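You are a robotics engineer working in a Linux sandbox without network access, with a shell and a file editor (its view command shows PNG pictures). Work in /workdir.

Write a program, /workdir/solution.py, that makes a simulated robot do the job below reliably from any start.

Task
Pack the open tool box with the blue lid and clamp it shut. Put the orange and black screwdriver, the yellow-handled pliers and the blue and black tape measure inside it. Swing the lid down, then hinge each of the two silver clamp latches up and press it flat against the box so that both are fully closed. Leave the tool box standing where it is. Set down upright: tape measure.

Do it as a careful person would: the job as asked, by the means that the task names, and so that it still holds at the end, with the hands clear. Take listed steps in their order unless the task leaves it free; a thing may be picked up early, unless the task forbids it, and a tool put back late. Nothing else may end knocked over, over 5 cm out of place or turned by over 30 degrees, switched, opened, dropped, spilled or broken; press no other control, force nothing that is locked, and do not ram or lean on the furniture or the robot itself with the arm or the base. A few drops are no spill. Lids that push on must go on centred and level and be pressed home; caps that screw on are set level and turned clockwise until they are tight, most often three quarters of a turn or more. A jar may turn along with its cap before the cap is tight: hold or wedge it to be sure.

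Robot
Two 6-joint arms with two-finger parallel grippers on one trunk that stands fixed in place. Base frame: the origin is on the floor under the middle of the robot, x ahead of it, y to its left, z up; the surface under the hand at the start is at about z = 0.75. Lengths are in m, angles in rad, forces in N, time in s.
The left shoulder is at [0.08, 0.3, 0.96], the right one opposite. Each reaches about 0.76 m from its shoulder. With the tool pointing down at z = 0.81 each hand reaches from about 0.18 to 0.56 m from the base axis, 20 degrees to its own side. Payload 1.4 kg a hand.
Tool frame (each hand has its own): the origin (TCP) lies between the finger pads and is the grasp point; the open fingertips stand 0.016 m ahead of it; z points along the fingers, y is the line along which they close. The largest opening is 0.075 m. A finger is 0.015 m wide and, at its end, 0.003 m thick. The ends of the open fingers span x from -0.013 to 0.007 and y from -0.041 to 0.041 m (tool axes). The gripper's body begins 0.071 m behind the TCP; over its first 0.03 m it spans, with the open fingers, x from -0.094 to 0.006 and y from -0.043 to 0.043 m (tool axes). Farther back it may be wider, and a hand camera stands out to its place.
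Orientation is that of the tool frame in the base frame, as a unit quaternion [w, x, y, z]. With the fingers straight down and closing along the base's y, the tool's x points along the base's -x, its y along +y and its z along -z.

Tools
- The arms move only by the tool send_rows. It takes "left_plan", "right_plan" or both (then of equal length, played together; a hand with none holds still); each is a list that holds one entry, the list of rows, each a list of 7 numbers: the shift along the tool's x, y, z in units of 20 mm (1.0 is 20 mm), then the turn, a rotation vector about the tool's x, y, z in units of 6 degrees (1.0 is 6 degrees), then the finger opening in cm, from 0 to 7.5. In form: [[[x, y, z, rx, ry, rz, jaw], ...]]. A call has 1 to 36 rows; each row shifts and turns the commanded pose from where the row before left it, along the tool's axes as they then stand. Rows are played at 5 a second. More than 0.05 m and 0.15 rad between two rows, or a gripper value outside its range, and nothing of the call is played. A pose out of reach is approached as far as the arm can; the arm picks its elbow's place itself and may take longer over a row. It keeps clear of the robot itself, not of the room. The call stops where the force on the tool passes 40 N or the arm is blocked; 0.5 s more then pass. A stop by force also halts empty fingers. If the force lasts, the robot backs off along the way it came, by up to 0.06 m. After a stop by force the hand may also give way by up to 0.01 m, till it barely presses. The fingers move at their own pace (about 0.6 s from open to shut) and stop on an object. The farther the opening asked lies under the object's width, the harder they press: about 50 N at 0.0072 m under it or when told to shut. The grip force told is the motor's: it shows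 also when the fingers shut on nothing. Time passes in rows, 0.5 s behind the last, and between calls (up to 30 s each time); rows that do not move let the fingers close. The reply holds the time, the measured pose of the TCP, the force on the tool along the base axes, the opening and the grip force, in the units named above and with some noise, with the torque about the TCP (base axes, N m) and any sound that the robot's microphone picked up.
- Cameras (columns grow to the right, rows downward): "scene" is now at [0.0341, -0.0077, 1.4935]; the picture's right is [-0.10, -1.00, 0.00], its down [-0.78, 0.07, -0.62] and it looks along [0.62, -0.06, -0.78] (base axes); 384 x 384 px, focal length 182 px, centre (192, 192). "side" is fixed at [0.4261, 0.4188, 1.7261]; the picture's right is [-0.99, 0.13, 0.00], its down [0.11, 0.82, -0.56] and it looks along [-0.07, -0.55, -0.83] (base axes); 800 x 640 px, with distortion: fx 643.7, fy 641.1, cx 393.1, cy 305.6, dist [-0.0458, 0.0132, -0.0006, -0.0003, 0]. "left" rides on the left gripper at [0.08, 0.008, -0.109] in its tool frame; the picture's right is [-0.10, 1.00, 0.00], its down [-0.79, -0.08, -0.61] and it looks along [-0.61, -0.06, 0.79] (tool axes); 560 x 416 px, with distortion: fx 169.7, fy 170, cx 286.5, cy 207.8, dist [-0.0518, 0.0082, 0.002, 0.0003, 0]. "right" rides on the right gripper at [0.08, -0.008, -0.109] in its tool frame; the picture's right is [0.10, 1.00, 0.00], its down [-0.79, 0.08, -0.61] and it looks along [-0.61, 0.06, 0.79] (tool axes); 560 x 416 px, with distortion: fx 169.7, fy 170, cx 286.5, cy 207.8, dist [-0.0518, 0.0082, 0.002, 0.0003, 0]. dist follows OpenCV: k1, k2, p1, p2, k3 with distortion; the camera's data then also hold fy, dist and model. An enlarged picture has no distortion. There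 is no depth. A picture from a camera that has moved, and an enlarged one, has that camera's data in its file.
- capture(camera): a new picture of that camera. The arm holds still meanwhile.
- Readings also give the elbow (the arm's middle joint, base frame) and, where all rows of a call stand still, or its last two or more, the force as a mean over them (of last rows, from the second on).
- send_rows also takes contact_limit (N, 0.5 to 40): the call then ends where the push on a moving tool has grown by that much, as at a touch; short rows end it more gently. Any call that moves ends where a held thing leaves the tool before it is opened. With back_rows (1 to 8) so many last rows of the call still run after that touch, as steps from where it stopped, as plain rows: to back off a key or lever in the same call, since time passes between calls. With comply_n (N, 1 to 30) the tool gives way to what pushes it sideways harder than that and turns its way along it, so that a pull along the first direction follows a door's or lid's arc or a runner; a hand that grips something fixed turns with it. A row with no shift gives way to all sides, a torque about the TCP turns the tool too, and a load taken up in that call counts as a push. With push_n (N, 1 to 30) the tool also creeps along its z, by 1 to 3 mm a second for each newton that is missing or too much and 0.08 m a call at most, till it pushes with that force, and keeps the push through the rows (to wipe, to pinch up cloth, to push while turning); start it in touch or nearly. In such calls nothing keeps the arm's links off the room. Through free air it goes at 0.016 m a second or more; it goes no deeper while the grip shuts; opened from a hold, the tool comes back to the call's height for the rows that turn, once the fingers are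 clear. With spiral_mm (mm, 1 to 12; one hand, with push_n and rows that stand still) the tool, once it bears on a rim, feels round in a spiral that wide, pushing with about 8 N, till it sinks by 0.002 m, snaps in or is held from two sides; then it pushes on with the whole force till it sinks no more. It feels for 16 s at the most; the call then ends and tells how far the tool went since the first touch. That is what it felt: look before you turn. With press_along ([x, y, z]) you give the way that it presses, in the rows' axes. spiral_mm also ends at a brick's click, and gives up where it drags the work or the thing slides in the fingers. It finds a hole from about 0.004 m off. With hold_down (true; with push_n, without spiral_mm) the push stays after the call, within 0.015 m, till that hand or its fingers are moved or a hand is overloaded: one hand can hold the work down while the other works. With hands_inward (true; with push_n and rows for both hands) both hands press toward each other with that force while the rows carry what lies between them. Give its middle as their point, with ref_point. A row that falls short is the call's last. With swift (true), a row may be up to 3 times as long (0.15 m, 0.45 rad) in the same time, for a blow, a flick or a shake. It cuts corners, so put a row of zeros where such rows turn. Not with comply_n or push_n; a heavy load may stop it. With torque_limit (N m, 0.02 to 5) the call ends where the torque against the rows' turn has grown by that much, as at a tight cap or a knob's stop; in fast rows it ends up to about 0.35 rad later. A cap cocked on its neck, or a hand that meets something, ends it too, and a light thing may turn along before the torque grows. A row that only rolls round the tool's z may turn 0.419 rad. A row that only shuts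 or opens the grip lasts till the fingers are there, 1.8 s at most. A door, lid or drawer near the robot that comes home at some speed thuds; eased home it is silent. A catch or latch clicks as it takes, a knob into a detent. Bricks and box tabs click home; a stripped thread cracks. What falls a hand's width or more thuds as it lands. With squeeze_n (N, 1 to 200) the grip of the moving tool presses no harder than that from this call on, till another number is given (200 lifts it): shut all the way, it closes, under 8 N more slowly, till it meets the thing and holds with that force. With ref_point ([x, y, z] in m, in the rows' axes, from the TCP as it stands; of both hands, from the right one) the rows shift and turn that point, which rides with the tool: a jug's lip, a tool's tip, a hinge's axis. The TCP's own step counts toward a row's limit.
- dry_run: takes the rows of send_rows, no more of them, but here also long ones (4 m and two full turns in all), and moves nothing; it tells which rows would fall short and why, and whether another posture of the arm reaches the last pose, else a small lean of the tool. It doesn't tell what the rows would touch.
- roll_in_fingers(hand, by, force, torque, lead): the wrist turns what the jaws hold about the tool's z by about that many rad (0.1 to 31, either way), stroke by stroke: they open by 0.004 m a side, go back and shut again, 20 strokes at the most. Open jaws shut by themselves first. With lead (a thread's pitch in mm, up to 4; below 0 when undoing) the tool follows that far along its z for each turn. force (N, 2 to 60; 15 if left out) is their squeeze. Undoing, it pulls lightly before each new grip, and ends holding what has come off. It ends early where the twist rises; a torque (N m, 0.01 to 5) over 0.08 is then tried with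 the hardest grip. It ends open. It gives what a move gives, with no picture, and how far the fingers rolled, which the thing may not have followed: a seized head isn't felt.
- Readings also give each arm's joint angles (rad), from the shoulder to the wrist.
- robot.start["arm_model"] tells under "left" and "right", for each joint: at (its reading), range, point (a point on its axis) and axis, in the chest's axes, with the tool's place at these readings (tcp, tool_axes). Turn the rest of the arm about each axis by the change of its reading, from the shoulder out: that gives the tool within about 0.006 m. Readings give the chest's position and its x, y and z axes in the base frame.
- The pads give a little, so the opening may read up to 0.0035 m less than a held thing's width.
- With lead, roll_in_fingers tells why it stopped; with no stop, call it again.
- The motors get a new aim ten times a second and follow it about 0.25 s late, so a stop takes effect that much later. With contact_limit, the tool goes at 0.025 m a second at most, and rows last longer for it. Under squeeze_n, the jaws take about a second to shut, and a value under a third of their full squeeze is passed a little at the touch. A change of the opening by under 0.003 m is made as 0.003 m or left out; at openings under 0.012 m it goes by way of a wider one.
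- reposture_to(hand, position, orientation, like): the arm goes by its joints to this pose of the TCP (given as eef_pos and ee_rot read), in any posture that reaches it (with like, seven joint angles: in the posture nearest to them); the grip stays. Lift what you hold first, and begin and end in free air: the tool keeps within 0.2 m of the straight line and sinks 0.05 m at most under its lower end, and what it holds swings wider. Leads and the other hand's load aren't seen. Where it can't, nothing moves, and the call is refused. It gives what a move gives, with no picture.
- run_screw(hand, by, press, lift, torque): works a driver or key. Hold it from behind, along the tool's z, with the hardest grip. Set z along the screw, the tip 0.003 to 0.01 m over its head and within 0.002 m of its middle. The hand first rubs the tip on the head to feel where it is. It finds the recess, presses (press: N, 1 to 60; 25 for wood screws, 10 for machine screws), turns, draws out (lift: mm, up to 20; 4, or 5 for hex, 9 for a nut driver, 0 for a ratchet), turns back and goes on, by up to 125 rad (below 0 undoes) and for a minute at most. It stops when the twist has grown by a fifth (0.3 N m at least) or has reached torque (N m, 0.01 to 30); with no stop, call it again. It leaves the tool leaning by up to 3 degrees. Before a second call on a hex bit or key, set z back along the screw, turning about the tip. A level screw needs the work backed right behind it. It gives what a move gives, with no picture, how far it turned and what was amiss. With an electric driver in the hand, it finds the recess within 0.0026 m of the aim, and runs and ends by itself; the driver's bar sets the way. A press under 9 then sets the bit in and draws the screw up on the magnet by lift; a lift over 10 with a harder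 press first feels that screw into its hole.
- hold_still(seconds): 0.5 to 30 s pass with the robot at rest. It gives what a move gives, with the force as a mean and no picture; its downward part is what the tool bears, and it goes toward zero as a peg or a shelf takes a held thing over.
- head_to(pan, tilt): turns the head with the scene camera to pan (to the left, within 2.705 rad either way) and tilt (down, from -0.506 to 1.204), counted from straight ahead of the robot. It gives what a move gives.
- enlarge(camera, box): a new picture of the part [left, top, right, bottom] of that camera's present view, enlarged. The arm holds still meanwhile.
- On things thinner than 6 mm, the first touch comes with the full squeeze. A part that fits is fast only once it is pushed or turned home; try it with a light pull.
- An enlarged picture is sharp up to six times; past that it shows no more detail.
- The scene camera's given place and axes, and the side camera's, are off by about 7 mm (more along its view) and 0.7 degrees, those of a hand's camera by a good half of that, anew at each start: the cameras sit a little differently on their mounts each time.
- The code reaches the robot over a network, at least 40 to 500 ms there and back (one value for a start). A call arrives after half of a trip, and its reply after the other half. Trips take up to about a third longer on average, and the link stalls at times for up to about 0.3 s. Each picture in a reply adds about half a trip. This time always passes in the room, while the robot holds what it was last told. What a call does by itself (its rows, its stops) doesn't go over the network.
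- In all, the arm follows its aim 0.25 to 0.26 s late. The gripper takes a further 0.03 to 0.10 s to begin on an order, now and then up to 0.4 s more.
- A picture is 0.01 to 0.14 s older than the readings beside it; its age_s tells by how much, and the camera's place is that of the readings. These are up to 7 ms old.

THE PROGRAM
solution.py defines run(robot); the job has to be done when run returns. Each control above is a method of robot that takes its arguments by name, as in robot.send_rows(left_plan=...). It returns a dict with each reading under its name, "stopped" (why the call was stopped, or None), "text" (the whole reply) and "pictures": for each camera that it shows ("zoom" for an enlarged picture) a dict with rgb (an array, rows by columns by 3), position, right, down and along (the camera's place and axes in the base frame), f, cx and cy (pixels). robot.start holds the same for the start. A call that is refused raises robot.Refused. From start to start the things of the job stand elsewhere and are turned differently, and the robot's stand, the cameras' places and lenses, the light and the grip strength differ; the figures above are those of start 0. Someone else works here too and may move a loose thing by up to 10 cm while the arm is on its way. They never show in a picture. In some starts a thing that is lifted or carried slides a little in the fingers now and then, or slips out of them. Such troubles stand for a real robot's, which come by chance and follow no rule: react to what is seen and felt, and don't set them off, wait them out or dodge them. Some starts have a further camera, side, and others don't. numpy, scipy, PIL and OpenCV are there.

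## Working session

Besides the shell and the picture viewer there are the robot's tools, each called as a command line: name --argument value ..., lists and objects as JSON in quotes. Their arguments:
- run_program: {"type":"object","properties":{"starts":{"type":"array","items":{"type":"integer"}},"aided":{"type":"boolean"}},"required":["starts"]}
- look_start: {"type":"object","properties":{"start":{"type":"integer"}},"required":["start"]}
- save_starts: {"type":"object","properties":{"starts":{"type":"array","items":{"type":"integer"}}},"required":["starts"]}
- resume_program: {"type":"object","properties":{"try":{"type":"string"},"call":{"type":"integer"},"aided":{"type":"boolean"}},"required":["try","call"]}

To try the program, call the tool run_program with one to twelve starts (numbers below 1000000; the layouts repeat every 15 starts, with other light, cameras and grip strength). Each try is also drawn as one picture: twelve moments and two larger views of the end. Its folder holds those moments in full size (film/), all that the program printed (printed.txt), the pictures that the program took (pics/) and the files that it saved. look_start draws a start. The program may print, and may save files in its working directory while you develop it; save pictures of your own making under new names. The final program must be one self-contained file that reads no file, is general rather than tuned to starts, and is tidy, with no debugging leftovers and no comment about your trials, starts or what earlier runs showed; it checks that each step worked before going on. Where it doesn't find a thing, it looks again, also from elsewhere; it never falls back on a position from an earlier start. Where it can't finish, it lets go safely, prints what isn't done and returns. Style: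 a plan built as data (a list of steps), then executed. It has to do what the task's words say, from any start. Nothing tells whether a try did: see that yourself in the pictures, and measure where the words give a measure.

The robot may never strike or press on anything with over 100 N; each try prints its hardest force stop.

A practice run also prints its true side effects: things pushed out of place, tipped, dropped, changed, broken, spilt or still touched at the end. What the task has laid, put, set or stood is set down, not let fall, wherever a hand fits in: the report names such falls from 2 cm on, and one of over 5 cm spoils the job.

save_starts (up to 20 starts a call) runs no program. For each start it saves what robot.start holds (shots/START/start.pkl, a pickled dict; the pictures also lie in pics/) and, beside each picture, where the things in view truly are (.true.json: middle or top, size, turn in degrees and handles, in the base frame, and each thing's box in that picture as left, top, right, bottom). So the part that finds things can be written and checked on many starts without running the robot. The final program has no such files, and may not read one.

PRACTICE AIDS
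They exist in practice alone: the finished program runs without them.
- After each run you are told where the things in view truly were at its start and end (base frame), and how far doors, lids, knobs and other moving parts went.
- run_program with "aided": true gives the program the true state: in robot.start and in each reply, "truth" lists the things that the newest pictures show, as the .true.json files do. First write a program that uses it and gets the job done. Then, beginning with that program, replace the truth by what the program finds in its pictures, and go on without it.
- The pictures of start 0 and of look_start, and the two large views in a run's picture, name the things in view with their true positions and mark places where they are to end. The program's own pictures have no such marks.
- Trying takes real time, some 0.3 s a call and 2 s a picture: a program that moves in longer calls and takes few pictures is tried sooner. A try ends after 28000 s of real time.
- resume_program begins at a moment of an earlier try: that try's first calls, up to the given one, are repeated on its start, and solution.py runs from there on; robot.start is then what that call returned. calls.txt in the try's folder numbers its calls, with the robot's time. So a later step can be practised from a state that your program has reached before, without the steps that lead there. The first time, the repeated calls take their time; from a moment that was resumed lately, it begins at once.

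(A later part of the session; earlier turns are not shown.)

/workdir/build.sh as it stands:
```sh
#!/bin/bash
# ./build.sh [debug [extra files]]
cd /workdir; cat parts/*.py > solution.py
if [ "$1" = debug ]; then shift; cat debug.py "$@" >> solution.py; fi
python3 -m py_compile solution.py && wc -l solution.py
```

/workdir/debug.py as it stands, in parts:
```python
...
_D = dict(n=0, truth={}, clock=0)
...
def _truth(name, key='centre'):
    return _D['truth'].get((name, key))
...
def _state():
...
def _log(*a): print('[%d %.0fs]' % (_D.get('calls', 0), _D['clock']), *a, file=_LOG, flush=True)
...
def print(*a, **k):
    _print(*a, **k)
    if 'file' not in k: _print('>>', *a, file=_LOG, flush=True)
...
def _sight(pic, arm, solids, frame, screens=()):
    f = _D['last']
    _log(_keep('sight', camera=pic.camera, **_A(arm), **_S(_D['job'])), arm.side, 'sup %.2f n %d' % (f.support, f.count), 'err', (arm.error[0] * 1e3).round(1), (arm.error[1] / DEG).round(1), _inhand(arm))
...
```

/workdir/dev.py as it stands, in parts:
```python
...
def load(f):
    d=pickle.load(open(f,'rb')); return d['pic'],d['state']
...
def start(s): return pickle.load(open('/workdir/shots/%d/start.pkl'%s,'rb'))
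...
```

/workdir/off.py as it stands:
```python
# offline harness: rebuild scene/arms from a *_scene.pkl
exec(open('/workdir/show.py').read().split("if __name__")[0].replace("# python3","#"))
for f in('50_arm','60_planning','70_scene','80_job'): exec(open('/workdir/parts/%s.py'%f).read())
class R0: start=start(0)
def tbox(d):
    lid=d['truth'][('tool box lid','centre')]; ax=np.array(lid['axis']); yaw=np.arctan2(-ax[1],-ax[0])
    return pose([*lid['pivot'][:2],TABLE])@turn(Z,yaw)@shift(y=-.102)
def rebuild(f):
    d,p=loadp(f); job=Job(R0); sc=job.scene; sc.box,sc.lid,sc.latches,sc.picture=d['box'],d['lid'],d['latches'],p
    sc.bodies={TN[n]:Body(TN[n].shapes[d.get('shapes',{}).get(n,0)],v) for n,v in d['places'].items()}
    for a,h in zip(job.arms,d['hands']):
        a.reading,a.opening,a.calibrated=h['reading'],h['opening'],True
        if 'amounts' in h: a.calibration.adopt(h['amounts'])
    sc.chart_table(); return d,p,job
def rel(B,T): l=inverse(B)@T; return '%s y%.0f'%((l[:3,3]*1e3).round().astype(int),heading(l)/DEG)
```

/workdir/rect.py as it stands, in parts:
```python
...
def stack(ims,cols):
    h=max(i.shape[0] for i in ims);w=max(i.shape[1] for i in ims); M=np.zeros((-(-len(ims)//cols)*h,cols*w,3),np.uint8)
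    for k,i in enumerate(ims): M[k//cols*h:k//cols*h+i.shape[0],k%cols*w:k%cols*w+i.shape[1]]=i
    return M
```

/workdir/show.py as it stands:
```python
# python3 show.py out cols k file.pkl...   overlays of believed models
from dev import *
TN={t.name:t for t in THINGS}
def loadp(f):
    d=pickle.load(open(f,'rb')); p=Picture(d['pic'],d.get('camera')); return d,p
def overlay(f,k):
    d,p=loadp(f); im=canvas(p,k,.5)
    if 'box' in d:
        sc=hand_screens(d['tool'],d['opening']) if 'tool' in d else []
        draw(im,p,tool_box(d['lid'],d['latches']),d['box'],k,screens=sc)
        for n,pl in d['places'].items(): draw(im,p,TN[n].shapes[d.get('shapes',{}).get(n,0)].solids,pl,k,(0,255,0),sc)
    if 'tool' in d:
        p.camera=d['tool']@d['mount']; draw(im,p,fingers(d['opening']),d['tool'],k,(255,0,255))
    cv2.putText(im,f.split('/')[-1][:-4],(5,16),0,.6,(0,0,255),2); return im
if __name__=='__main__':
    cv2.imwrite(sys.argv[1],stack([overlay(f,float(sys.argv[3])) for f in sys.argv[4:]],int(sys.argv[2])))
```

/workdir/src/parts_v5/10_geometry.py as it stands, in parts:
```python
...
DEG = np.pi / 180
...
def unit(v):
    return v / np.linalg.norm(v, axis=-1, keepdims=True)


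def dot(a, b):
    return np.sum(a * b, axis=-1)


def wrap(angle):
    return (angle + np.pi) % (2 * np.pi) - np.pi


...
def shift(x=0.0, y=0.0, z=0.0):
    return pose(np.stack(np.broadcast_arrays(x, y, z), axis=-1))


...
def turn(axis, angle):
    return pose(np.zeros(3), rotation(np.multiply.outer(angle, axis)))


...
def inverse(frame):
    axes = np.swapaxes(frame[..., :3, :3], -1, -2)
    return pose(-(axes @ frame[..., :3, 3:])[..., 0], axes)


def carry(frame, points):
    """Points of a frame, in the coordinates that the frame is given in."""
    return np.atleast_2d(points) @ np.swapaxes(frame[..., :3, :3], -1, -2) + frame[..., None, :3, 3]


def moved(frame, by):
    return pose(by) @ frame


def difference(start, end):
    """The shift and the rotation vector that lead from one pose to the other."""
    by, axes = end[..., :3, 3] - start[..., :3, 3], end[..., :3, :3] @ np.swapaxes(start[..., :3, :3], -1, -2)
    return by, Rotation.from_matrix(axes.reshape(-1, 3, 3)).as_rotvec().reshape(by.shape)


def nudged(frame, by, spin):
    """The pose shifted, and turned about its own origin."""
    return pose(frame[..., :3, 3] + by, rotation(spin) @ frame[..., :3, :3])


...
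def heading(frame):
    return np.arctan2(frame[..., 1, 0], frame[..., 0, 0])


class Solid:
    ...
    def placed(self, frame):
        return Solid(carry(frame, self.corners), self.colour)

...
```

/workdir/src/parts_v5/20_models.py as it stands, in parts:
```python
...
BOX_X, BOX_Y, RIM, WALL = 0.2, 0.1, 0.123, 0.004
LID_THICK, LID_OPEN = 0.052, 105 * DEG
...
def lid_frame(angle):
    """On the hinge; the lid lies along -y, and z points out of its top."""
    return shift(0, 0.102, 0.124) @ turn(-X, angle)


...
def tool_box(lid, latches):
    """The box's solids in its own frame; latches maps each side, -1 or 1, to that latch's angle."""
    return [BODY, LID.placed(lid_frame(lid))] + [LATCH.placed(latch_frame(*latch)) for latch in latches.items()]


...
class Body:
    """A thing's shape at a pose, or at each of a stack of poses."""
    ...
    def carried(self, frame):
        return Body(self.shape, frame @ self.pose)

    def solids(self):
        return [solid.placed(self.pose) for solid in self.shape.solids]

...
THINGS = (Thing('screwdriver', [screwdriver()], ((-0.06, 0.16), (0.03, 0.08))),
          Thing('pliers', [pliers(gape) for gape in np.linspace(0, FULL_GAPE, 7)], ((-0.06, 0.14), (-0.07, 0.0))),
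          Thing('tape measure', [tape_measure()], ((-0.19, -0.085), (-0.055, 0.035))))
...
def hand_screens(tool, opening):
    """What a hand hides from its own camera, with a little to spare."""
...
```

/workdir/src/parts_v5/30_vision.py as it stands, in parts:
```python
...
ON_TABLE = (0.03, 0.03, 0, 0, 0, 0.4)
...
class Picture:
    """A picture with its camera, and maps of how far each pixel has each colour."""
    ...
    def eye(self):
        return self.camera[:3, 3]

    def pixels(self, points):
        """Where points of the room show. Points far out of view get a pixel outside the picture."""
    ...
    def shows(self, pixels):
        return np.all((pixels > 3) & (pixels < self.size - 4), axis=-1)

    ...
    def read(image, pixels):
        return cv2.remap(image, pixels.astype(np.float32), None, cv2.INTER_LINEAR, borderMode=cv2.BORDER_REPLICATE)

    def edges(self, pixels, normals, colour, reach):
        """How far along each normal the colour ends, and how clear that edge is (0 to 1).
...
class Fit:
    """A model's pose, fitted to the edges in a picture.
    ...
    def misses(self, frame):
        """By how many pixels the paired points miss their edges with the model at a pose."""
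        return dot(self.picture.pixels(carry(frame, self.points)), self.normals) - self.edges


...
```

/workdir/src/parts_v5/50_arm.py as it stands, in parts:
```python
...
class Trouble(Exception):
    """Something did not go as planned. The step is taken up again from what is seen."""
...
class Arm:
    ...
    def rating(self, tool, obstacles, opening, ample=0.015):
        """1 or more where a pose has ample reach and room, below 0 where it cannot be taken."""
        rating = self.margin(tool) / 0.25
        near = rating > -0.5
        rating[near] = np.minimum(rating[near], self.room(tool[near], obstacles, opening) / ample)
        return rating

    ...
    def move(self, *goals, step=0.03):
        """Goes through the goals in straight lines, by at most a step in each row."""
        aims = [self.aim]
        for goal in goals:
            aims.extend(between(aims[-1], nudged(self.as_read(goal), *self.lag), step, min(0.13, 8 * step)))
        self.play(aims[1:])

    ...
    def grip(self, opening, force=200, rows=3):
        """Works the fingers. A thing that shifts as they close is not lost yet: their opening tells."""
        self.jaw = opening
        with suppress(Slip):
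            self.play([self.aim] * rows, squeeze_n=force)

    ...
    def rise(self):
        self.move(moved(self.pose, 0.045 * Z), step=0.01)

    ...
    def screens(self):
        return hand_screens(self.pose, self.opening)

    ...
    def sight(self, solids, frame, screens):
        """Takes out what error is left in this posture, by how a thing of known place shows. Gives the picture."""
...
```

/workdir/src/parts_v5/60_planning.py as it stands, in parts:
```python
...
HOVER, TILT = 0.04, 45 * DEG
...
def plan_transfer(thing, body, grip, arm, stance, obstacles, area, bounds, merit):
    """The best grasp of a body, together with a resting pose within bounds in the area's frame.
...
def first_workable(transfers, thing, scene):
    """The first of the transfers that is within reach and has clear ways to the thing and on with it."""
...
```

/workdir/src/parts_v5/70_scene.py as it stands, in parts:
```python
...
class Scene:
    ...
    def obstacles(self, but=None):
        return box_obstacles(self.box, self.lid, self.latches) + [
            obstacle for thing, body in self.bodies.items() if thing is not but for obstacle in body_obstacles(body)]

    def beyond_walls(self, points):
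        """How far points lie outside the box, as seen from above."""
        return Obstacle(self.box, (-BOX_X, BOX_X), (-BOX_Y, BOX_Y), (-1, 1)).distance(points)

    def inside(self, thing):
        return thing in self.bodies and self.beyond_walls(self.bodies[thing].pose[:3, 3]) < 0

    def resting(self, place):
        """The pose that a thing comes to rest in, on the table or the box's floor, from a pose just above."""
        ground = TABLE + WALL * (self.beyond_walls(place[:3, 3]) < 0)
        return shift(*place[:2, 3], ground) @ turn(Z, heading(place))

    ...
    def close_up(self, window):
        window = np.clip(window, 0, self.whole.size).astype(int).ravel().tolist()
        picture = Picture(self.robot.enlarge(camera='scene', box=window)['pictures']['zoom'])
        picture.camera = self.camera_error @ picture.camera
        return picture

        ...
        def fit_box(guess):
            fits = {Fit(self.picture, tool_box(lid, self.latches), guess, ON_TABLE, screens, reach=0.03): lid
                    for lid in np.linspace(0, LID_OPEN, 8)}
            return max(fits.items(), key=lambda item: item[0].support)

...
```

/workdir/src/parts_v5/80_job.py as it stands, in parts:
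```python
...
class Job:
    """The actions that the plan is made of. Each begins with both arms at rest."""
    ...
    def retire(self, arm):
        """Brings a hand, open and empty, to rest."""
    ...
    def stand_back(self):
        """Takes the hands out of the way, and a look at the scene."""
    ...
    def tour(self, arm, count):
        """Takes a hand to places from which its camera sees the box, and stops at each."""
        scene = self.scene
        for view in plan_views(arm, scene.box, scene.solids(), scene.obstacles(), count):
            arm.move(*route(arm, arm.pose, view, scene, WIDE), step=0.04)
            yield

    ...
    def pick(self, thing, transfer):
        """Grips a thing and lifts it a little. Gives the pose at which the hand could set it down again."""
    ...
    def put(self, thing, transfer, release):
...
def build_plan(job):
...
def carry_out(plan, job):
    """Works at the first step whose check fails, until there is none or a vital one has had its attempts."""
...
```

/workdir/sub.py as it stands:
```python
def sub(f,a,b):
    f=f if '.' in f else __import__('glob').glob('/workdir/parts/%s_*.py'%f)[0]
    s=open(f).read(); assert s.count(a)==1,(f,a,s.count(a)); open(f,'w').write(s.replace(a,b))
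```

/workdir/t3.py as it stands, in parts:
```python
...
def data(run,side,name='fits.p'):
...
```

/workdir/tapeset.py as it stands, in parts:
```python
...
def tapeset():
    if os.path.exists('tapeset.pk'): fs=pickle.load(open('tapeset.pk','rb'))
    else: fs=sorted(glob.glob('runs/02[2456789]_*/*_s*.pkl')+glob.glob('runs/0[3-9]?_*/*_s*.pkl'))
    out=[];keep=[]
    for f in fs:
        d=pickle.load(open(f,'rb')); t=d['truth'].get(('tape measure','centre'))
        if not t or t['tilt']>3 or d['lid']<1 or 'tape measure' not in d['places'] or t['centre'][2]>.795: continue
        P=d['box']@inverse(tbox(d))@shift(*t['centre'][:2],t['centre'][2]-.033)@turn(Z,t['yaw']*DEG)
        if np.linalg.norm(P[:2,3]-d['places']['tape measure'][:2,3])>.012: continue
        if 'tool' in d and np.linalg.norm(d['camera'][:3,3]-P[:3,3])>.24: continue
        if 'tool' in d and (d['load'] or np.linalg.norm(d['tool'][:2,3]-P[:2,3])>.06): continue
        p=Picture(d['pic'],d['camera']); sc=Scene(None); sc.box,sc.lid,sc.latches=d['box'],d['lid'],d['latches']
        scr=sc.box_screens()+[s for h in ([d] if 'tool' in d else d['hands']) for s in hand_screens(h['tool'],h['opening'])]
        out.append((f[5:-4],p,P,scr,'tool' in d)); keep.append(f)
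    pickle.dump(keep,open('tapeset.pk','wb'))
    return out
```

```bash
cd /workdir && export OMP_NUM_THREADS=1 OPENBLAS_NUM_THREADS=1 && cat > t29.py <<'E'
# bundle the box model's sizes over hand pictures (free camera each)
exec(open('off.py').read())
fs=sorted(glob.glob('runs/02[6-8]_start*/*_sight.pkl')+glob.glob('runs/02[6-8]_start*/*_learn.pkl')); data=[]; rs=np.random.default_rng(1); rs.shuffle(fs); n={0:0,1:0}
for f in fs:
    d=pickle.load(open(f,'rb')); lid=d['lid']; now=d['truth'][('tool box lid','centre')]['now']
    if abs(now*DEG-lid)>.02 or d['load'] or n[int(lid>0)]>=40: continue
    p=Picture(d['pic'],d['camera']); S=tool_box(lid,d['latches']); scr=hand_screens(d['tool'],d['opening'])+[s for k,v in d['places'].items() for s in Body(TN[k].shapes[d['shapes'][k]],v).solids()]
    ft=Fit(p,S,d['box'],[.01]*3+[.03]*3,scr,d['tool'],.015)
    if ft.support<.5: continue
    n[int(lid>0)]+=1
    ok=(np.abs(ft.misses(ft.pose))<3.5)&(ft.clarity>.5); P=ft.points
    L=carry(inverse(lid_frame(lid)),P); onlid=(np.abs(L[:,0])<.2001)&(L[:,1]>-.2021)&(L[:,1]<-.0019)&(L[:,2]>-1e-4)&(L[:,2]<.0521)
    onbody=(np.abs(P[:,0])<.2001)&(np.abs(P[:,1])<.1001)&(P[:,2]<.1231)&~onlid
    ok&=onlid|onbody; p.rgb=p.maps=None
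    data.append((p,ft.pose,lid,P[ok],L[ok],onlid[ok],ft.normals[ok],ft.edges[ok]))
print(n)
names='boxx boxy rim lidx near far thick under hy hz open biasblue biasdark'.split()
def one(x,c,k):
    g=x*1e-3; raw,B,lid,P,L,onlid,N,ed=data[k]; E=nudged(np.eye(4),c[:3]*.005,c[3:]*.015)
    P2=P*[1+g[0]/.2,1+g[1]/.1,1+g[2]/.123]
    L2=L+np.column_stack([L[:,0]/.2*g[3],g[4]*(L[:,1]+.202)/.2+g[5]*(-.002-L[:,1])/.2,g[6]*L[:,2]/.052+g[7]*(1-L[:,2]/.052)])
    Q=np.where(onlid[:,None],carry(shift(0,g[8],g[9])@lid_frame(lid+(lid>0)*g[10]*5),L2),P2)
    W=carry(raw.camera@E@inverse(raw.camera)@B,Q)
    return np.append(c,(dot(raw.pixels(W),N)-ed+np.where(onlid,g[11],g[12])*500)/.5/2)
def res(x): return np.concatenate([x[:13]/([.1]+[5]*12)]+[one(x[:13],x[13+6*k:19+6*k],k) for k in range(len(data))])
x0=np.zeros(13+6*len(data)); Sp=np.zeros((len(res(x0)),len(x0)),bool); Sp[:,:13]=1; i=13
for k in range(len(data)): m=len(one(x0[:13],x0[:6],k)); Sp[i:i+m,13+6*k:19+6*k]=1; i+=m
s=least_squares(res,x0,loss='soft_l1',jac_sparsity=Sp,max_nfev=40)
print({a:float(b) for a,b in zip(names,s.x[:13].round(2))}); print(np.median(np.abs(res(x0))),np.median(np.abs(res(s.x))))
E
time python3 t29.py; python3 - <<'E'
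import pickle
d=pickle.load(open('/workdir/runs/028_start17/053_scene.pkl','rb'))
for k,v in d['truth'].items():
    if 'tool box' in k[0]: print(k,v)
E
```

```text
{0: 40, 1: 40}
{'boxx': -0.1, 'boxy': -0.06, 'rim': 0.04, 'lidx': -0.16, 'near': -0.33, 'far': -0.08, 'thick': 1.59, 'under': -0.34, 'hy': -0.11, 'hz': 0.63, 'open': 0.16, 'biasblue': -0.17, 'biasdark': -0.35}
0.18775086008595565 0.20522570904642293
('tool box', 'top') {'name': 'tool box', 'top': [0.586, -0.092, 0.754], 'size': [0.376, 0.18], 'yaw': -45.0}
('tool box lid', 'centre') {'name': 'tool box lid', 'centre': [0.584, -0.094, 0.915], 'handles': [[0.509, -0.169, 0.88]], 'moves': 'turns', 'axis': [-0.71, 0.71, 0.0], 'pivot': [0.659, -0.02, 0.874], 'now': -0.0, 'shut_open': [0.0, 105.0]}
('left tool box latch', 'centre') {'name': 'left tool box latch', 'centre': [0.421, -0.099, 0.868], 'handles': [[0.412, -0.108, 0.883]], 'moves': 'turns', 'axis': [0.71, -0.71, 0.0], 'pivot': [0.433, -0.087, 0.841], 'now': 15.3, 'shut_open': [0.0, 90.0]}
('right tool box latch', 'centre') {'name': 'right tool box latch', 'centre': [0.57, -0.267, 0.832], 'handles': [[0.557, -0.28, 0.824]], 'moves': 'turns', 'axis': [0.71, -0.71, 0.0], 'pivot': [0.591, -0.246, 0.841], 'now': 90.0, 'shut_open': [0.0, 90.0]}
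('tool box', 'centre') {'name': 'tool box', 'centre': [0.583, -0.095, 0.811], 'size': [0.4, 0.209, 0.123], 'yaw': -45.0, 'tilt': 0, 'foot_top_z': [0.75, 0.873]}
real	0m13.433s
user	0m11.449s
sys	0m0.699s
```

```bash
cd /workdir && export OMP_NUM_THREADS=1 OPENBLAS_NUM_THREADS=1 && python3 - <<'E'
from sub import sub
sub('20','LID_THICK, LID_OPEN = 0.052, 105 * DEG','LID_THICK, LID_OPEN = 0.054, 105 * DEG')
E
cat > t30.py <<'E'
exec(open('off.py').read())
runs=sorted(glob.glob('runs/02[4-8]_start*')); LEV=eval(sys.argv[1]); SL=eval(sys.argv[2]); R=[]
for r in runs:
    fs=sorted(glob.glob(r+'/*_scene.pkl'))
    shut=[x for x in fs if pickle.load(open(x,'rb'))['truth'][('tool box lid','centre')]['now']<1]
    if not shut: continue
    d,p,job=rebuild(fs[0]); scr=job.screens(); raw=Picture(d['pic']); S=job.scene.solids()
    box=Fit(raw,S,d['box'],ON_TABLE,scr,reach=.01).pose
    seen=Fit(raw,S,box,LEV,scr,raw.camera); E=box@inverse(seen.pose); raw.camera=E@raw.camera
    f0=Fit(raw,S,box,ON_TABLE,scr,reach=.01); box=f0.pose; T0=tbox(d)
    for x in (shut[0],shut[-1]):
        d,p,job=rebuild(x); scr=job.screens(); p=Picture(d['pic']); p.camera=E@p.camera; B=box@inverse(T0)@tbox(d)
        fits=[Fit(p,tool_box(l,d['latches']),B,SL,scr,reach=.03) for l in np.linspace(0,LID_OPEN,8)[:4]]
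        f=Fit(p,tool_box(0,d['latches']),fits[0].pose,ON_TABLE,scr,reach=.01)
        R.append((f0.support,fits[0].support,fits[0].support-max(f.support for f in fits[1:]),1e3*np.linalg.norm(difference(B,f.pose)[0])))
R=np.array(R); print(sys.argv[1:],len(R),'\n',np.percentile(R,[0,10,50,90,100],axis=0).T.round(2))
E
(python3 t30.py "[.007]*3+[.012]*3" ON_TABLE; python3 t30.py "[.007,.007,.02]+[.012]*3" "(.03,.03,.003,0,0,.4)") > o1.txt & (python3 t30.py "[.007,.007,.02]+[.012]*3" ON_TABLE;python3 t30.py "[.015,.015,.04]+[.02]*3" ON_TABLE) > o2.txt; wait; cat o1.txt o2.txt
```

```text
['[.007]*3+[.012]*3', 'ON_TABLE'] 46 
 [[0.61 0.92 0.94 0.97 0.98]
 [0.57 0.67 0.8  0.87 0.89]
 [0.08 0.2  0.32 0.35 0.38]
 [0.31 0.47 0.85 1.28 8.65]]
['[.007,.007,.02]+[.012]*3', '(.03,.03,.003,0,0,.4)'] 46 
 [[0.81 0.93 0.95 0.97 0.98]
 [0.65 0.7  0.81 0.87 0.88]
 [0.12 0.23 0.33 0.36 0.38]
 [0.4  0.78 1.31 1.76 1.86]]
['[.007,.007,.02]+[.012]*3', 'ON_TABLE'] 46 
 [[0.81 0.93 0.95 0.97 0.98]
 [0.65 0.7  0.81 0.88 0.88]
 [0.14 0.23 0.32 0.36 0.38]
 [0.3  0.47 0.87 1.27 1.56]]
['[.015,.015,.04]+[.02]*3', 'ON_TABLE'] 46 
 [[0.84 0.93 0.95 0.97 0.97]
 [0.64 0.7  0.81 0.87 0.88]
 [0.16 0.24 0.33 0.36 0.39]
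 [0.25 0.44 0.82 1.27 1.69]]
```

```bash
cd /workdir && python3 - <<'E'
from sub import sub
sub('70',"""        seen = Fit(self.picture, self.solids(), self.box, [0.007] * 3 + [0.012] * 3, screens, self.picture.camera)
""","""        seen = Fit(self.picture, self.solids(), self.box, [0.01, 0.01, 0.03] + [0.015] * 3, screens, self.picture.camera)
""")
sub('70',"""            return max(fits.items(), key=lambda item: item[0].support)

        self.picture = self.close_up(self.window)
""","""            return max(fits.items(), key=credit)

        def credit(fit_and_lid):
            return fit_and_lid[0].support + 0.1 * (fit_and_lid[1] == self.lid)

        self.picture = self.close_up(self.window)
""")
sub('70',"""fit_box(elsewhere.pose @ half_turn), key=lambda item: item[0].support)""","""fit_box(elsewhere.pose @ half_turn), key=credit)""")
sub('70',"""        self.lid = lid
        self.box = Fit(self.picture, self.solids(), fit.pose, ON_TABLE, screens, reach=0.01).pose
""","""        self.lid = lid
        box = Fit(self.picture, self.solids(), fit.pose, ON_TABLE, screens, reach=0.01).pose
        self.bodies |= {thing: body.carried(box @ inverse(self.box))
                        for thing, body in self.bodies.items() if self.inside(thing)}
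        self.box = box
""")
E
grep -n -A12 "left the tool" runs/02[2-8]*/log.txt | grep "left the tool\|TRUE" | cut -c1-210 | sed 's/TEXT.*//; s/TRUE box.*| 90.0 |//'
```

```text
runs/024_start0/log.txt:115:[143 321s] 
runs/024_start0/log.txt:116:>> While trying to put the pliers in the box: the right arm stopped: stopped in row 5 (right hand): the held thing left the tool; the commanded pose is now the measured one.
runs/024_start0/log.txt-120-       cros [29 35 19] y-3 t22 | plie [-249 -154    8] y127 t1 | tape [-231    0   33] y-90 t1
runs/024_start0/log.txt:132:[162 362s] 
runs/024_start0/log.txt:133:>> While trying to put the pliers in the box: the right arm stopped: stopped in row 5 (right hand): the held thing left the tool; the commanded pose is now the measured one.
runs/024_start0/log.txt-137-       cros [29 35 19] y-3 t22 | plie [-252 -162    8] y128 t1 | tape [-231    0   33] y-90 t1
runs/025_start11/log.txt:94:[110 278s] 
runs/025_start11/log.txt:95:>> While trying to put the pliers in the box: the left arm stopped: stopped in row 30 (left hand): the held thing left the tool; the commanded pose is now the measured one.
runs/025_start11/log.txt-99-       cros [58 58 19] y165 t22 | plie [23 10 14] y-164 t169 | tape [-231   -1   33] y-90 t1
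runs/025_start13/log.txt:95:[109 322s] 
runs/025_start13/log.txt:96:>> While trying to put the pliers in the box: the left arm stopped: stopped in row 7 (left hand): the held thing left the tool; the commanded pose is now the measured one.
runs/025_start13/log.txt-100-       cros [55 65 19] y175 t22 | plie [-296  244    8] y-115 t1 | tape [-231    0   33] y-90 t1
runs/025_start13/log.txt:128:[162 435s] 
runs/025_start13/log.txt:129:>> While trying to put the tape measure in the box: the left arm stopped: stopped in row 6 (left hand): the held thing left the tool; the commanded pose is now the measured one.
runs/025_start13/log.txt-135-       cros [55 65 19] y175 t22 | plie [ 13 -17  12] y-177 t1 | tape [-222    2   33] y-96 t1
runs/025_start14/log.txt:121:[171 413s] 
runs/025_start14/log.txt:122:>> While trying to put the tape measure in the box: the left arm stopped: stopped in row 5 (left hand): the held thing left the tool; the commanded pose is now the measured one.
runs/025_start14/log.txt-126-       cros [20 55 19] y-171 t22 | plie [21  8 12] y173 t1 | tape [-271   -5   33] y-95 t1
runs/026_start11/log.txt:64:[65 175s] 
runs/026_start11/log.txt-69-       cros [-233 -138    8] y-68 t173 | plie [-238  200    8] y-90 t1 | tape [-231    0   33] y-90 t1
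runs/026_start15/log.txt:84:[104 295s] 
runs/026_start15/log.txt-89-       cros [65 51 19] y167 t0 | plie [-486   43 -742] y-37 t179 | tape [-231    0   33] y-90 t1
runs/026_start18/log.txt:83:[112 260s] 
runs/026_start18/log.txt-88-       cros [14 40 19] y-20 t0 | plie [-243  193    8] y-91 t1 | tape [-231    0   33] y-90 t1
runs/026_start18/log.txt:148:[211 461s] 
runs/026_start18/log.txt-157-       cros [14 40 19] y-20 t0 | plie [11 -7 12] y171 t1 | tape [-129  -25   37] y-179 t1
runs/026_start36/log.txt:97:[107 287s] 
runs/026_start36/log.txt-102-       cros [57 53 19] y177 t0 | plie [-262  186    8] y-83 t1 | tape [-232    0   33] y-90 t1
runs/026_start36/log.txt:196:[272 605s] 
runs/026_start36/log.txt-201-       cros [58 54 19] y176 t0 | plie [ 26 -24  12] y-17 t1 | tape [-135   -8   37] y-179 t1
runs/027_start15/log.txt:121:[181 441s] 
runs/027_start15/log.txt-126-       cros [64 48 19] y164 t0 | plie [26  5 12] y158 t1 | tape [-100  -17   37] y-162 t1
runs/027_start35/log.txt:64:[63 180s] 
runs/027_start35/log.txt-69-       cros [-235 -217   15] y-87 t22 | plie [-238  200    8] y-90 t1 | tape [-231    0   33] y-90 t1
runs/027_start35/log.txt:140:[200 471s] 
runs/027_start35/log.txt-145-       cros [36 35 19] y-24 t22 | plie [16 -8 12] y170 t1 | tape [-257  -28   33] y-89 t1
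runs/028_start16/log.txt:103:[136 308s] 
runs/028_start16/log.txt-108-       cros [55 57 19] y-177 t22 | plie [-202 -231    8] y140 t1 | tape [-231    0   33] y-90 t1
```

```bash
cd /workdir && cat > fault.py <<'E'


# ======================= fault injection (development only) =======================
_TAPE = THINGS[2]
_RS = np.random.default_rng(1)
def _topple(job, in_box):
    scene = job.scene; body = scene.bodies[_TAPE]; grip = body.shape.grips[0]; obst = scene.obstacles(_TAPE)
    for _ in range(20):
        u, v = (_RS.uniform(-0.14, -0.02), _RS.uniform(-0.03, 0.03)) if in_box else (_RS.uniform(-0.22, -0.05), _RS.uniform(-0.26, -0.2))
        yaw = _RS.uniform(-np.pi, np.pi); area = scene.box @ shift(z=WALL * in_box)
        merit = lambda resting: (np.full(len(resting.pose), 1.4), 3 * wrap(heading(inverse(area) @ resting.pose) - yaw) ** 2)
        ts = sorted((plan_transfer(_TAPE, body, grip, arm, [(f, f), (-TILT, TILT)], obst, area, [(u - .01, u + .01), (v - .01, v + .01)], merit) for arm in job.arms for f in (0, np.pi)), key=lambda t: t.cost)
        T = first_workable([t for t in ts if t.rating > .3][:1], _TAPE, scene)
        if not T: continue
        rest = T.release @ T.load.pose; ways = [s * unit(rest[:3, 1] * [1, 1, 0]) for s in _RS.permutation([-1, 1])]
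        ways = [w for w in ways if T.arm.rating(moved(T.release, np.linspace(.2, 1, 4)[:, None] * (w * .06 + .02 * Z)), obst, .05).min() > 0.1
                and (abs(scene.beyond_walls(rest[:3, 3] + w * .085)) > .012 and (scene.beyond_walls(rest[:3, 3] + w * .085) < 0) == in_box)]
        if ways: break
    else: raise Trouble('no way to topple')
    _D.update(T=T, thing=_TAPE); arm = T.arm; job.pick(_TAPE, T); old = arm.rise
    def push():
        arm.move(moved(arm.pose, .012 * Z), step=.006); arm.move(moved(arm.pose, ways[0] * .055 + .012 * Z), step=.012); old()
    arm.rise = push
    try: job.put(_TAPE, T, T.release)
    finally: del arm.rise
    job.placed.clear(); job.packed.clear(); _log('TOPPLED', _state())
    return arm
E
cat > fault1.py <<'E'
def _run(robot):
    global THINGS
    job = Job(robot); plan = build_plan(job); carry_out(plan[:3], job)
    in_box = int(abs(robot.start['left_joint angles'][1]) * 1000) % 2 == 0
    in_box = job.scene.box[1, 3] > -0.11
    arm = _topple(job, in_box)
    job.sight(arm); arm.rise(); job.sight(arm); job.stand_back()
    job.robot.enlarge(camera='scene', box=(job.scene.whole.pixels(np.array([_truth('tape measure')['centre']])) + [[-32], [32]]).astype(int).ravel().tolist())
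    for arm in job.arms:
        for _ in job.tour(arm, 3): job.sight(arm)
        job.retire(arm)
E
./build.sh debug fault.py fault1.py
```

```text
1797 solution.py
```

run_program --starts '[1,0]' --aided true

```text
start 1: the program crashed; ended at 189 s after 84 calls; force stops 0; side effects: none; picture: runs/029_start1/film.png
truly, at the start (base frame, m): cross screwdriver middle [0.283, -0.071, 0.765], turned -135.0 degrees; tool box top [0.587, -0.092, 0.754], turned -45.0 degrees; pliers middle [0.56, 0.217, 0.758], turned -135.0 degrees; tape measure middle [0.424, 0.071, 0.783], turned -135.0 degrees; tool box lid middle [0.706, 0.028, 0.965], turned to 105.0 degrees (shut 0.0, open 105.0); left tool box latch middle [0.412, -0.108, 0.832], turned to 90.0 degrees (shut 0.0, open 90.0); right tool box latch middle [0.571, -0.267, 0.832], turned to 90.0 degrees (shut 0.0, open 90.0); test lamp switch middle [0.464, -0.479, 0.779], turned to 7.0 degrees (shut -7.0, open 7.0); violet test lamp middle [0.495, -0.475, 0.792], turned 97.0 degrees; tool box middle [0.584, -0.095, 0.811], turned -45.0 degrees; tracker power switch middle [0.386, -0.598, 0.8], turned to -7.0 degrees (shut -7.0, open 7.0); violet test lamp cord middle [0.216, -0.544, 0.756]; log key middle [0.35, -0.633, 0.798], slid to -0.0 (shut 0.0, open 0.005); calibration key middle [0.315, -0.668, 0.798], slid to -0.0 (shut 0.0, open 0.005); record key middle [0.279, -0.704, 0.798], slid to -0.0 (shut 0.0, open 0.005)
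truly, at the end (base frame, m): cross screwdriver middle [0.283, -0.071, 0.765], turned -135.0 degrees; tool box top [0.587, -0.092, 0.754], turned -45.0 degrees; pliers middle [0.56, 0.217, 0.758], turned -135.0 degrees; tape measure middle [0.549, -0.054, 0.787], turned -119.0 degrees; tool box lid middle [0.706, 0.028, 0.965], turned to 105.0 degrees (shut 0.0, open 105.0); left tool box latch middle [0.412, -0.108, 0.832], turned to 90.0 degrees (shut 0.0, open 90.0); right tool box latch middle [0.571, -0.267, 0.832], turned to 90.0 degrees (shut 0.0, open 90.0); tool box middle [0.584, -0.095, 0.811], turned -45.0 degrees; violet test lamp middle [0.495, -0.475, 0.792], turned 97.0 degrees; test lamp switch middle [0.464, -0.479, 0.779], turned to 7.0 degrees (shut -7.0, open 7.0)
truly, parts that move: tool box lid turns from 0 (shut) to 105 (open) degrees: 105 at the start, 105 to 105 on the way, 105 at the end; left tool box latch turns from 0 (shut) to 90 (open) degrees: 90 at the start, 90 to 90 on the way, 90 at the end; right tool box latch turns from 0 (shut) to 90 (open) degrees: 90 at the start, 90 to 90 on the way, 90 at the end; test lamp switch turns from -7 (shut) to 7 (open) degrees: 7 at the start, 7 to 7 on the way, 7 at the end; tracker power switch turns from -7 (shut) to 7 (open) degrees: -7 at the start, -7 to -7 on the way, -7 at the end; log key slides from 0 (shut) to 5 (open) mm: -0 at the start, -0 to -0 on the way, -0 at the end; calibration key slides from 0 (shut) to 5 (open) mm: -0 at the start, -0 to -0 on the way, -0 at the end; record key slides from 0 (shut) to 5 (open) mm: -0 at the start, -0 to -0 on the way, -0 at the end
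Traceback (most recent call last):
  File "solution.py", line 1759, in run
    _run(_Proxy(robot)); _log('END', _state())
    ~~~~^^^^^^^^^^^^^^^
  File "solution.py", line 1792, in _run
    arm = _topple(job, in_box)
  File "solution.py", line 1783, in _topple
    try: job.put(_TAPE, T, T.release)
         ~~~~~~~^^^^^^^^^^^^^^^^^^^^^
  File "solution.py", line 1520, in put
    arm.let_go(grip.loose)
    ~~~~~~~~~~^^^^^^^^^^^^
  File "solution.py", line 855, in let_go
    self.rise()
    ~~~~~~~~~^^
  File "solution.py", line 1781, in push
    arm.move(moved(arm.pose, .012 * Z), step=.006); arm.move(moved(arm.pose, ways[0] * .055 + .012 * Z), step=.012); old()
                                                                                                                     ~~~^^
  File "solution.py", line 858, in rise
    self.move(moved(self.pose, 0.045 * Z), step=0.01)
    ~~~~~~~~~^^^^^^^^^^^^^^^^^^^^^^^^^^^^^^^^^^^^^^^^
  File "solution.py", line 811, in move
    self.play(aims[1:])
    ~~~~~~~~~^^^^^^^^^^
  File "solution.py", line 1690, in new
    r = old(*a, **k)
  File "solution.py", line 802, in play
    raise Trouble(f'the {self.side} arm stopped: {reply["stopped"] or "out of reach"}')
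<run_path>.Trouble: the right arm stopped: out of reach

start 0: the program ran to its end; ended at 241 s after 102 calls; force stops 0; side effects: none; picture: runs/029_start0/film.png
truly, at the start (base frame, m): cross screwdriver middle [0.247, -0.177, 0.765], turned -135.0 degrees; tool box top [0.552, -0.198, 0.754], turned -45.0 degrees; pliers middle [0.524, 0.111, 0.758], turned -135.0 degrees; tape measure middle [0.389, -0.035, 0.783], turned -135.0 degrees; tool box lid middle [0.671, -0.078, 0.965], turned to 105.0 degrees (shut 0.0, open 105.0); left tool box latch middle [0.377, -0.214, 0.832], turned to 90.0 degrees (shut 0.0, open 90.0); right tool box latch middle [0.535, -0.373, 0.832], turned to 90.0 degrees (shut 0.0, open 90.0); tool box middle [0.548, -0.201, 0.811], turned -45.0 degrees; test lamp switch middle [0.428, -0.585, 0.779], turned to 7.0 degrees (shut -7.0, open 7.0); violet test lamp middle [0.46, -0.582, 0.792], turned 97.0 degrees; violet test lamp cord middle [0.18, -0.65, 0.756]
truly, at the end (base frame, m): cross screwdriver middle [0.247, -0.177, 0.765], turned -135.0 degrees; tool box top [0.552, -0.198, 0.754], turned -45.0 degrees; pliers middle [0.524, 0.111, 0.758], turned -135.0 degrees; tape measure middle [0.317, -0.282, 0.783], turned -151.0 degrees; tool box lid middle [0.671, -0.078, 0.965], turned to 105.0 degrees (shut 0.0, open 105.0); left tool box latch middle [0.377, -0.214, 0.832], turned to 90.0 degrees (shut 0.0, open 90.0); right tool box latch middle [0.535, -0.373, 0.832], turned to 90.0 degrees (shut 0.0, open 90.0); test lamp switch middle [0.428, -0.585, 0.779], turned to 7.0 degrees (shut -7.0, open 7.0); violet test lamp middle [0.46, -0.582, 0.792], turned 97.0 degrees; tool box middle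 [0.548, -0.201, 0.811], turned -45.0 degrees; tracker power switch middle [0.35, -0.704, 0.8], turned to -7.0 degrees (shut -7.0, open 7.0); violet test lamp cord middle [0.18, -0.65, 0.756]; log key middle [0.315, -0.739, 0.798], slid to -0.0 (shut 0.0, open 0.005); calibration key middle [0.279, -0.774, 0.798], slid to -0.0 (shut 0.0, open 0.005)
truly, parts that move: tool box lid turns from 0 (shut) to 105 (open) degrees: 105 at the start, 105 to 105 on the way, 105 at the end; left tool box latch turns from 0 (shut) to 90 (open) degrees: 90 at the start, 90 to 90 on the way, 90 at the end; right tool box latch turns from 0 (shut) to 90 (open) degrees: 90 at the start, 90 to 90 on the way, 90 at the end; test lamp switch turns from -7 (shut) to 7 (open) degrees: 7 at the start, 7 to 7 on the way, 7 at the end; tracker power switch turns from -7 (shut) to 7 (open) degrees: -7 at the start, -7 to -7 on the way, -7 at the end; log key slides from 0 (shut) to 5 (open) mm: -0 at the start, -0 to -0 on the way, -0 at the end; calibration key slides from 0 (shut) to 5 (open) mm: -0 at the start, -0 to -0 on the way, -0 at the end
```

```bash
cd /workdir && cat > fault.py <<'E'


# ======================= fault injection (development only) =======================
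import dataclasses as _dc
_TAPE = THINGS[2]
_RS = np.random.default_rng(1)
def _topple(job, in_box):
    scene = job.scene; body = scene.bodies[_TAPE]; grip = body.shape.grips[1]; obst = scene.obstacles(_TAPE)
    for _ in range(30):
        u, v = (_RS.uniform(-0.13, -0.02), _RS.uniform(-0.025, 0.025)) if in_box else (_RS.uniform(-0.22, -0.05), _RS.uniform(-0.25, -0.2))
        s = _RS.choice([-1, 1]); g = _dc.replace(grip, seat=shift(z=.012) @ turn(X, s * 42 * DEG) @ grip.seat)
        yaw = _RS.uniform(-np.pi, np.pi); area = scene.box @ shift(z=WALL * in_box)
        merit = lambda resting: (np.full(len(resting.pose), 1.4), 1.5 * wrap(heading(inverse(area) @ resting.pose) - yaw) ** 2)
        ts = sorted((plan_transfer(_TAPE, body, g, arm, [(f, f), (-TILT, TILT)], obst, area, [(u - .01, u + .01), (v - .01, v + .01)], merit) for arm in job.arms for f in (0, np.pi)), key=lambda t: t.cost)
        T = first_workable([t for t in ts if t.rating > .3][:1], _TAPE, scene)
        if T: break
    else: raise Trouble('no way to topple')
    T.grip = grip; _D.update(T=T, thing=_TAPE); arm = T.arm; job.pick(_TAPE, T); old = arm.rise
    def push(): arm.move(arm.pose @ shift(z=-.03), step=.015); old()
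    arm.rise = push
    try: job.put(_TAPE, T, T.release)
    finally: del arm.rise
    job.placed.clear(); job.packed.clear(); _log('TOPPLED', _state())
    return arm
E
./build.sh debug fault.py fault1.py
```

```text
1794 solution.py
```

run_program --starts '[1,0]' --aided true

```text
start 1: the program ran to its end; ended at 224 s after 101 calls; force stops 0; side effects: tape measure tipped; picture: runs/030_start1/film.png
truly, at the start (base frame, m): cross screwdriver middle [0.283, -0.071, 0.765], turned -135.0 degrees; tool box top [0.587, -0.092, 0.754], turned -45.0 degrees; pliers middle [0.56, 0.217, 0.758], turned -135.0 degrees; tape measure middle [0.424, 0.071, 0.783], turned -135.0 degrees; tool box lid middle [0.706, 0.028, 0.965], turned to 105.0 degrees (shut 0.0, open 105.0); left tool box latch middle [0.412, -0.108, 0.832], turned to 90.0 degrees (shut 0.0, open 90.0); right tool box latch middle [0.571, -0.267, 0.832], turned to 90.0 degrees (shut 0.0, open 90.0); test lamp switch middle [0.464, -0.479, 0.779], turned to 7.0 degrees (shut -7.0, open 7.0); violet test lamp middle [0.495, -0.475, 0.792], turned 97.0 degrees; tool box middle [0.584, -0.095, 0.811], turned -45.0 degrees; tracker power switch middle [0.386, -0.598, 0.8], turned to -7.0 degrees (shut -7.0, open 7.0); violet test lamp cord middle [0.216, -0.544, 0.756]; log key middle [0.35, -0.633, 0.798], slid to -0.0 (shut 0.0, open 0.005); calibration key middle [0.315, -0.668, 0.798], slid to -0.0 (shut 0.0, open 0.005); record key middle [0.279, -0.704, 0.798], slid to -0.0 (shut 0.0, open 0.005)
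truly, at the end (base frame, m): cross screwdriver middle [0.283, -0.071, 0.765], turned -135.0 degrees; tool box top [0.587, -0.092, 0.754], turned -45.0 degrees; pliers middle [0.56, 0.217, 0.758], turned -135.0 degrees; tape measure middle [0.561, -0.05, 0.77], turned -173.0 degrees; tool box lid middle [0.706, 0.028, 0.965], turned to 105.0 degrees (shut 0.0, open 105.0); left tool box latch middle [0.412, -0.108, 0.832], turned to 90.0 degrees (shut 0.0, open 90.0); right tool box latch middle [0.571, -0.267, 0.832], turned to 90.0 degrees (shut 0.0, open 90.0); test lamp switch middle [0.464, -0.479, 0.779], turned to 7.0 degrees (shut -7.0, open 7.0); violet test lamp middle [0.495, -0.475, 0.792], turned 97.0 degrees; tracker power switch middle [0.386, -0.598, 0.8], turned to -7.0 degrees (shut -7.0, open 7.0); log key middle [0.35, -0.633, 0.798], slid to -0.0 (shut 0.0, open 0.005); violet test lamp cord middle [0.216, -0.544, 0.756]; calibration key middle [0.315, -0.668, 0.798], slid to -0.0 (shut 0.0, open 0.005); record key middle [0.279, -0.704, 0.798], slid to -0.0 (shut 0.0, open 0.005); tool box middle [0.584, -0.095, 0.811], turned -45.0 degrees
truly, parts that move: tool box lid turns from 0 (shut) to 105 (open) degrees: 105 at the start, 105 to 105 on the way, 105 at the end; left tool box latch turns from 0 (shut) to 90 (open) degrees: 90 at the start, 90 to 90 on the way, 90 at the end; right tool box latch turns from 0 (shut) to 90 (open) degrees: 90 at the start, 90 to 90 on the way, 90 at the end; test lamp switch turns from -7 (shut) to 7 (open) degrees: 7 at the start, 7 to 7 on the way, 7 at the end; tracker power switch turns from -7 (shut) to 7 (open) degrees: -7 at the start, -7 to -7 on the way, -7 at the end; log key slides from 0 (shut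) to 5 (open) mm: -0 at the start, -0 to -0 on the way, -0 at the end; calibration key slides from 0 (shut) to 5 (open) mm: -0 at the start, -0 to -0 on the way, -0 at the end; record key slides from 0 (shut) to 5 (open) mm: -0 at the start, -0 to -0 on the way, -0 at the end

start 0: the program ran to its end; ended at 237 s after 103 calls; force stops 0; side effects: tape measure tipped; picture: runs/030_start0/film.png
truly, at the start (base frame, m): cross screwdriver middle [0.247, -0.177, 0.765], turned -135.0 degrees; tool box top [0.552, -0.198, 0.754], turned -45.0 degrees; pliers middle [0.524, 0.111, 0.758], turned -135.0 degrees; tape measure middle [0.389, -0.035, 0.783], turned -135.0 degrees; tool box lid middle [0.671, -0.078, 0.965], turned to 105.0 degrees (shut 0.0, open 105.0); left tool box latch middle [0.377, -0.214, 0.832], turned to 90.0 degrees (shut 0.0, open 90.0); right tool box latch middle [0.535, -0.373, 0.832], turned to 90.0 degrees (shut 0.0, open 90.0); tool box middle [0.548, -0.201, 0.811], turned -45.0 degrees; test lamp switch middle [0.428, -0.585, 0.779], turned to 7.0 degrees (shut -7.0, open 7.0); violet test lamp middle [0.46, -0.582, 0.792], turned 97.0 degrees; violet test lamp cord middle [0.18, -0.65, 0.756]
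truly, at the end (base frame, m): cross screwdriver middle [0.247, -0.177, 0.765], turned -135.0 degrees; tool box top [0.552, -0.198, 0.754], turned -45.0 degrees; pliers middle [0.524, 0.111, 0.758], turned -135.0 degrees; tape measure middle [0.312, -0.282, 0.766], turned 166.0 degrees; tool box lid middle [0.671, -0.078, 0.965], turned to 105.0 degrees (shut 0.0, open 105.0); left tool box latch middle [0.377, -0.214, 0.832], turned to 90.0 degrees (shut 0.0, open 90.0); right tool box latch middle [0.535, -0.373, 0.832], turned to 90.0 degrees (shut 0.0, open 90.0); test lamp switch middle [0.428, -0.585, 0.779], turned to 7.0 degrees (shut -7.0, open 7.0); violet test lamp middle [0.46, -0.582, 0.792], turned 97.0 degrees; tool box middle [0.548, -0.201, 0.811], turned -45.0 degrees; tracker power switch middle [0.35, -0.704, 0.8], turned to -7.0 degrees (shut -7.0, open 7.0); violet test lamp cord middle [0.18, -0.65, 0.756]; log key middle [0.315, -0.739, 0.798], slid to -0.0 (shut 0.0, open 0.005)
truly, parts that move: tool box lid turns from 0 (shut) to 105 (open) degrees: 105 at the start, 105 to 105 on the way, 105 at the end; left tool box latch turns from 0 (shut) to 90 (open) degrees: 90 at the start, 90 to 90 on the way, 90 at the end; right tool box latch turns from 0 (shut) to 90 (open) degrees: 90 at the start, 90 to 90 on the way, 90 at the end; test lamp switch turns from -7 (shut) to 7 (open) degrees: 7 at the start, 7 to 7 on the way, 7 at the end; tracker power switch turns from -7 (shut) to 7 (open) degrees: -7 at the start, -7 to -7 on the way, -7 at the end; log key slides from 0 (shut) to 5 (open) mm: -0 at the start, -0 to -0 on the way, -0 at the end; calibration key slides from 0 (shut) to 5 (open) mm: -0 at the start, -0 to -0 on the way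, -0 at the end; record key slides from 0 (shut) to 5 (open) mm: -0 at the start, -0 to -0 on the way, -0 at the end
```

```bash
cd /workdir && cat > t31.py <<'E'
exec(open('off.py').read())
ims=[]
for r in sys.argv[1:]:
    for f in sorted(glob.glob(r+'/*_s*.pkl')):
        d,p=loadp(f); t=d['truth'][('tape measure','centre')]
        if t['tilt']<45: continue
        c=carry(d['box']@inverse(tbox(d)),t['centre']); px=p.pixels(c)[0]; dist=np.linalg.norm(c-p.eye); h=.07/dist*p.focal[0]
        if not p.shows(px): continue
        M=np.array([[110/h,0,110-px[0]*110/h],[0,110/h,110-px[1]*110/h]])
        im=cv2.warpAffine((255*np.clip(p.rgb[:,:,::-1]*.9,0,1)**.6).astype(np.uint8),M,(220,220),flags=cv2.INTER_CUBIC)
        cv2.putText(im,f.split('/')[-1][:-4],(5,16),0,.5,(0,0,255),1); ims.append(im)
    print(t)
cv2.imwrite('v.png',stack(ims,5))
E
python3 t31.py runs/030_start1 runs/030_start0; ls runs/030_start1/pics | tail -22
```

```text
{'name': 'tape measure', 'centre': [0.561, -0.05, 0.77], 'size': [0.072, 0.032, 0.067], 'yaw': -173.0, 'tilt': 90, 'foot_top_z': [0.754, 0.786]}
{'name': 'tape measure', 'centre': [0.312, -0.282, 0.766], 'size': [0.072, 0.032, 0.067], 'yaw': 166.0, 'tilt': 90, 'foot_top_z': [0.75, 0.782]}
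089_right.json
089_right.png
100_right.json
100_right.png
102_right.json
102_right.png
106_zoom.json
106_zoom.png
107_zoom.json
107_zoom.png
109_left.json
109_left.png
112_left.json
112_left.png
114_left.json
114_left.png
119_right.json
119_right.png
121_right.json
121_right.png
124_right.json
124_right.png
```

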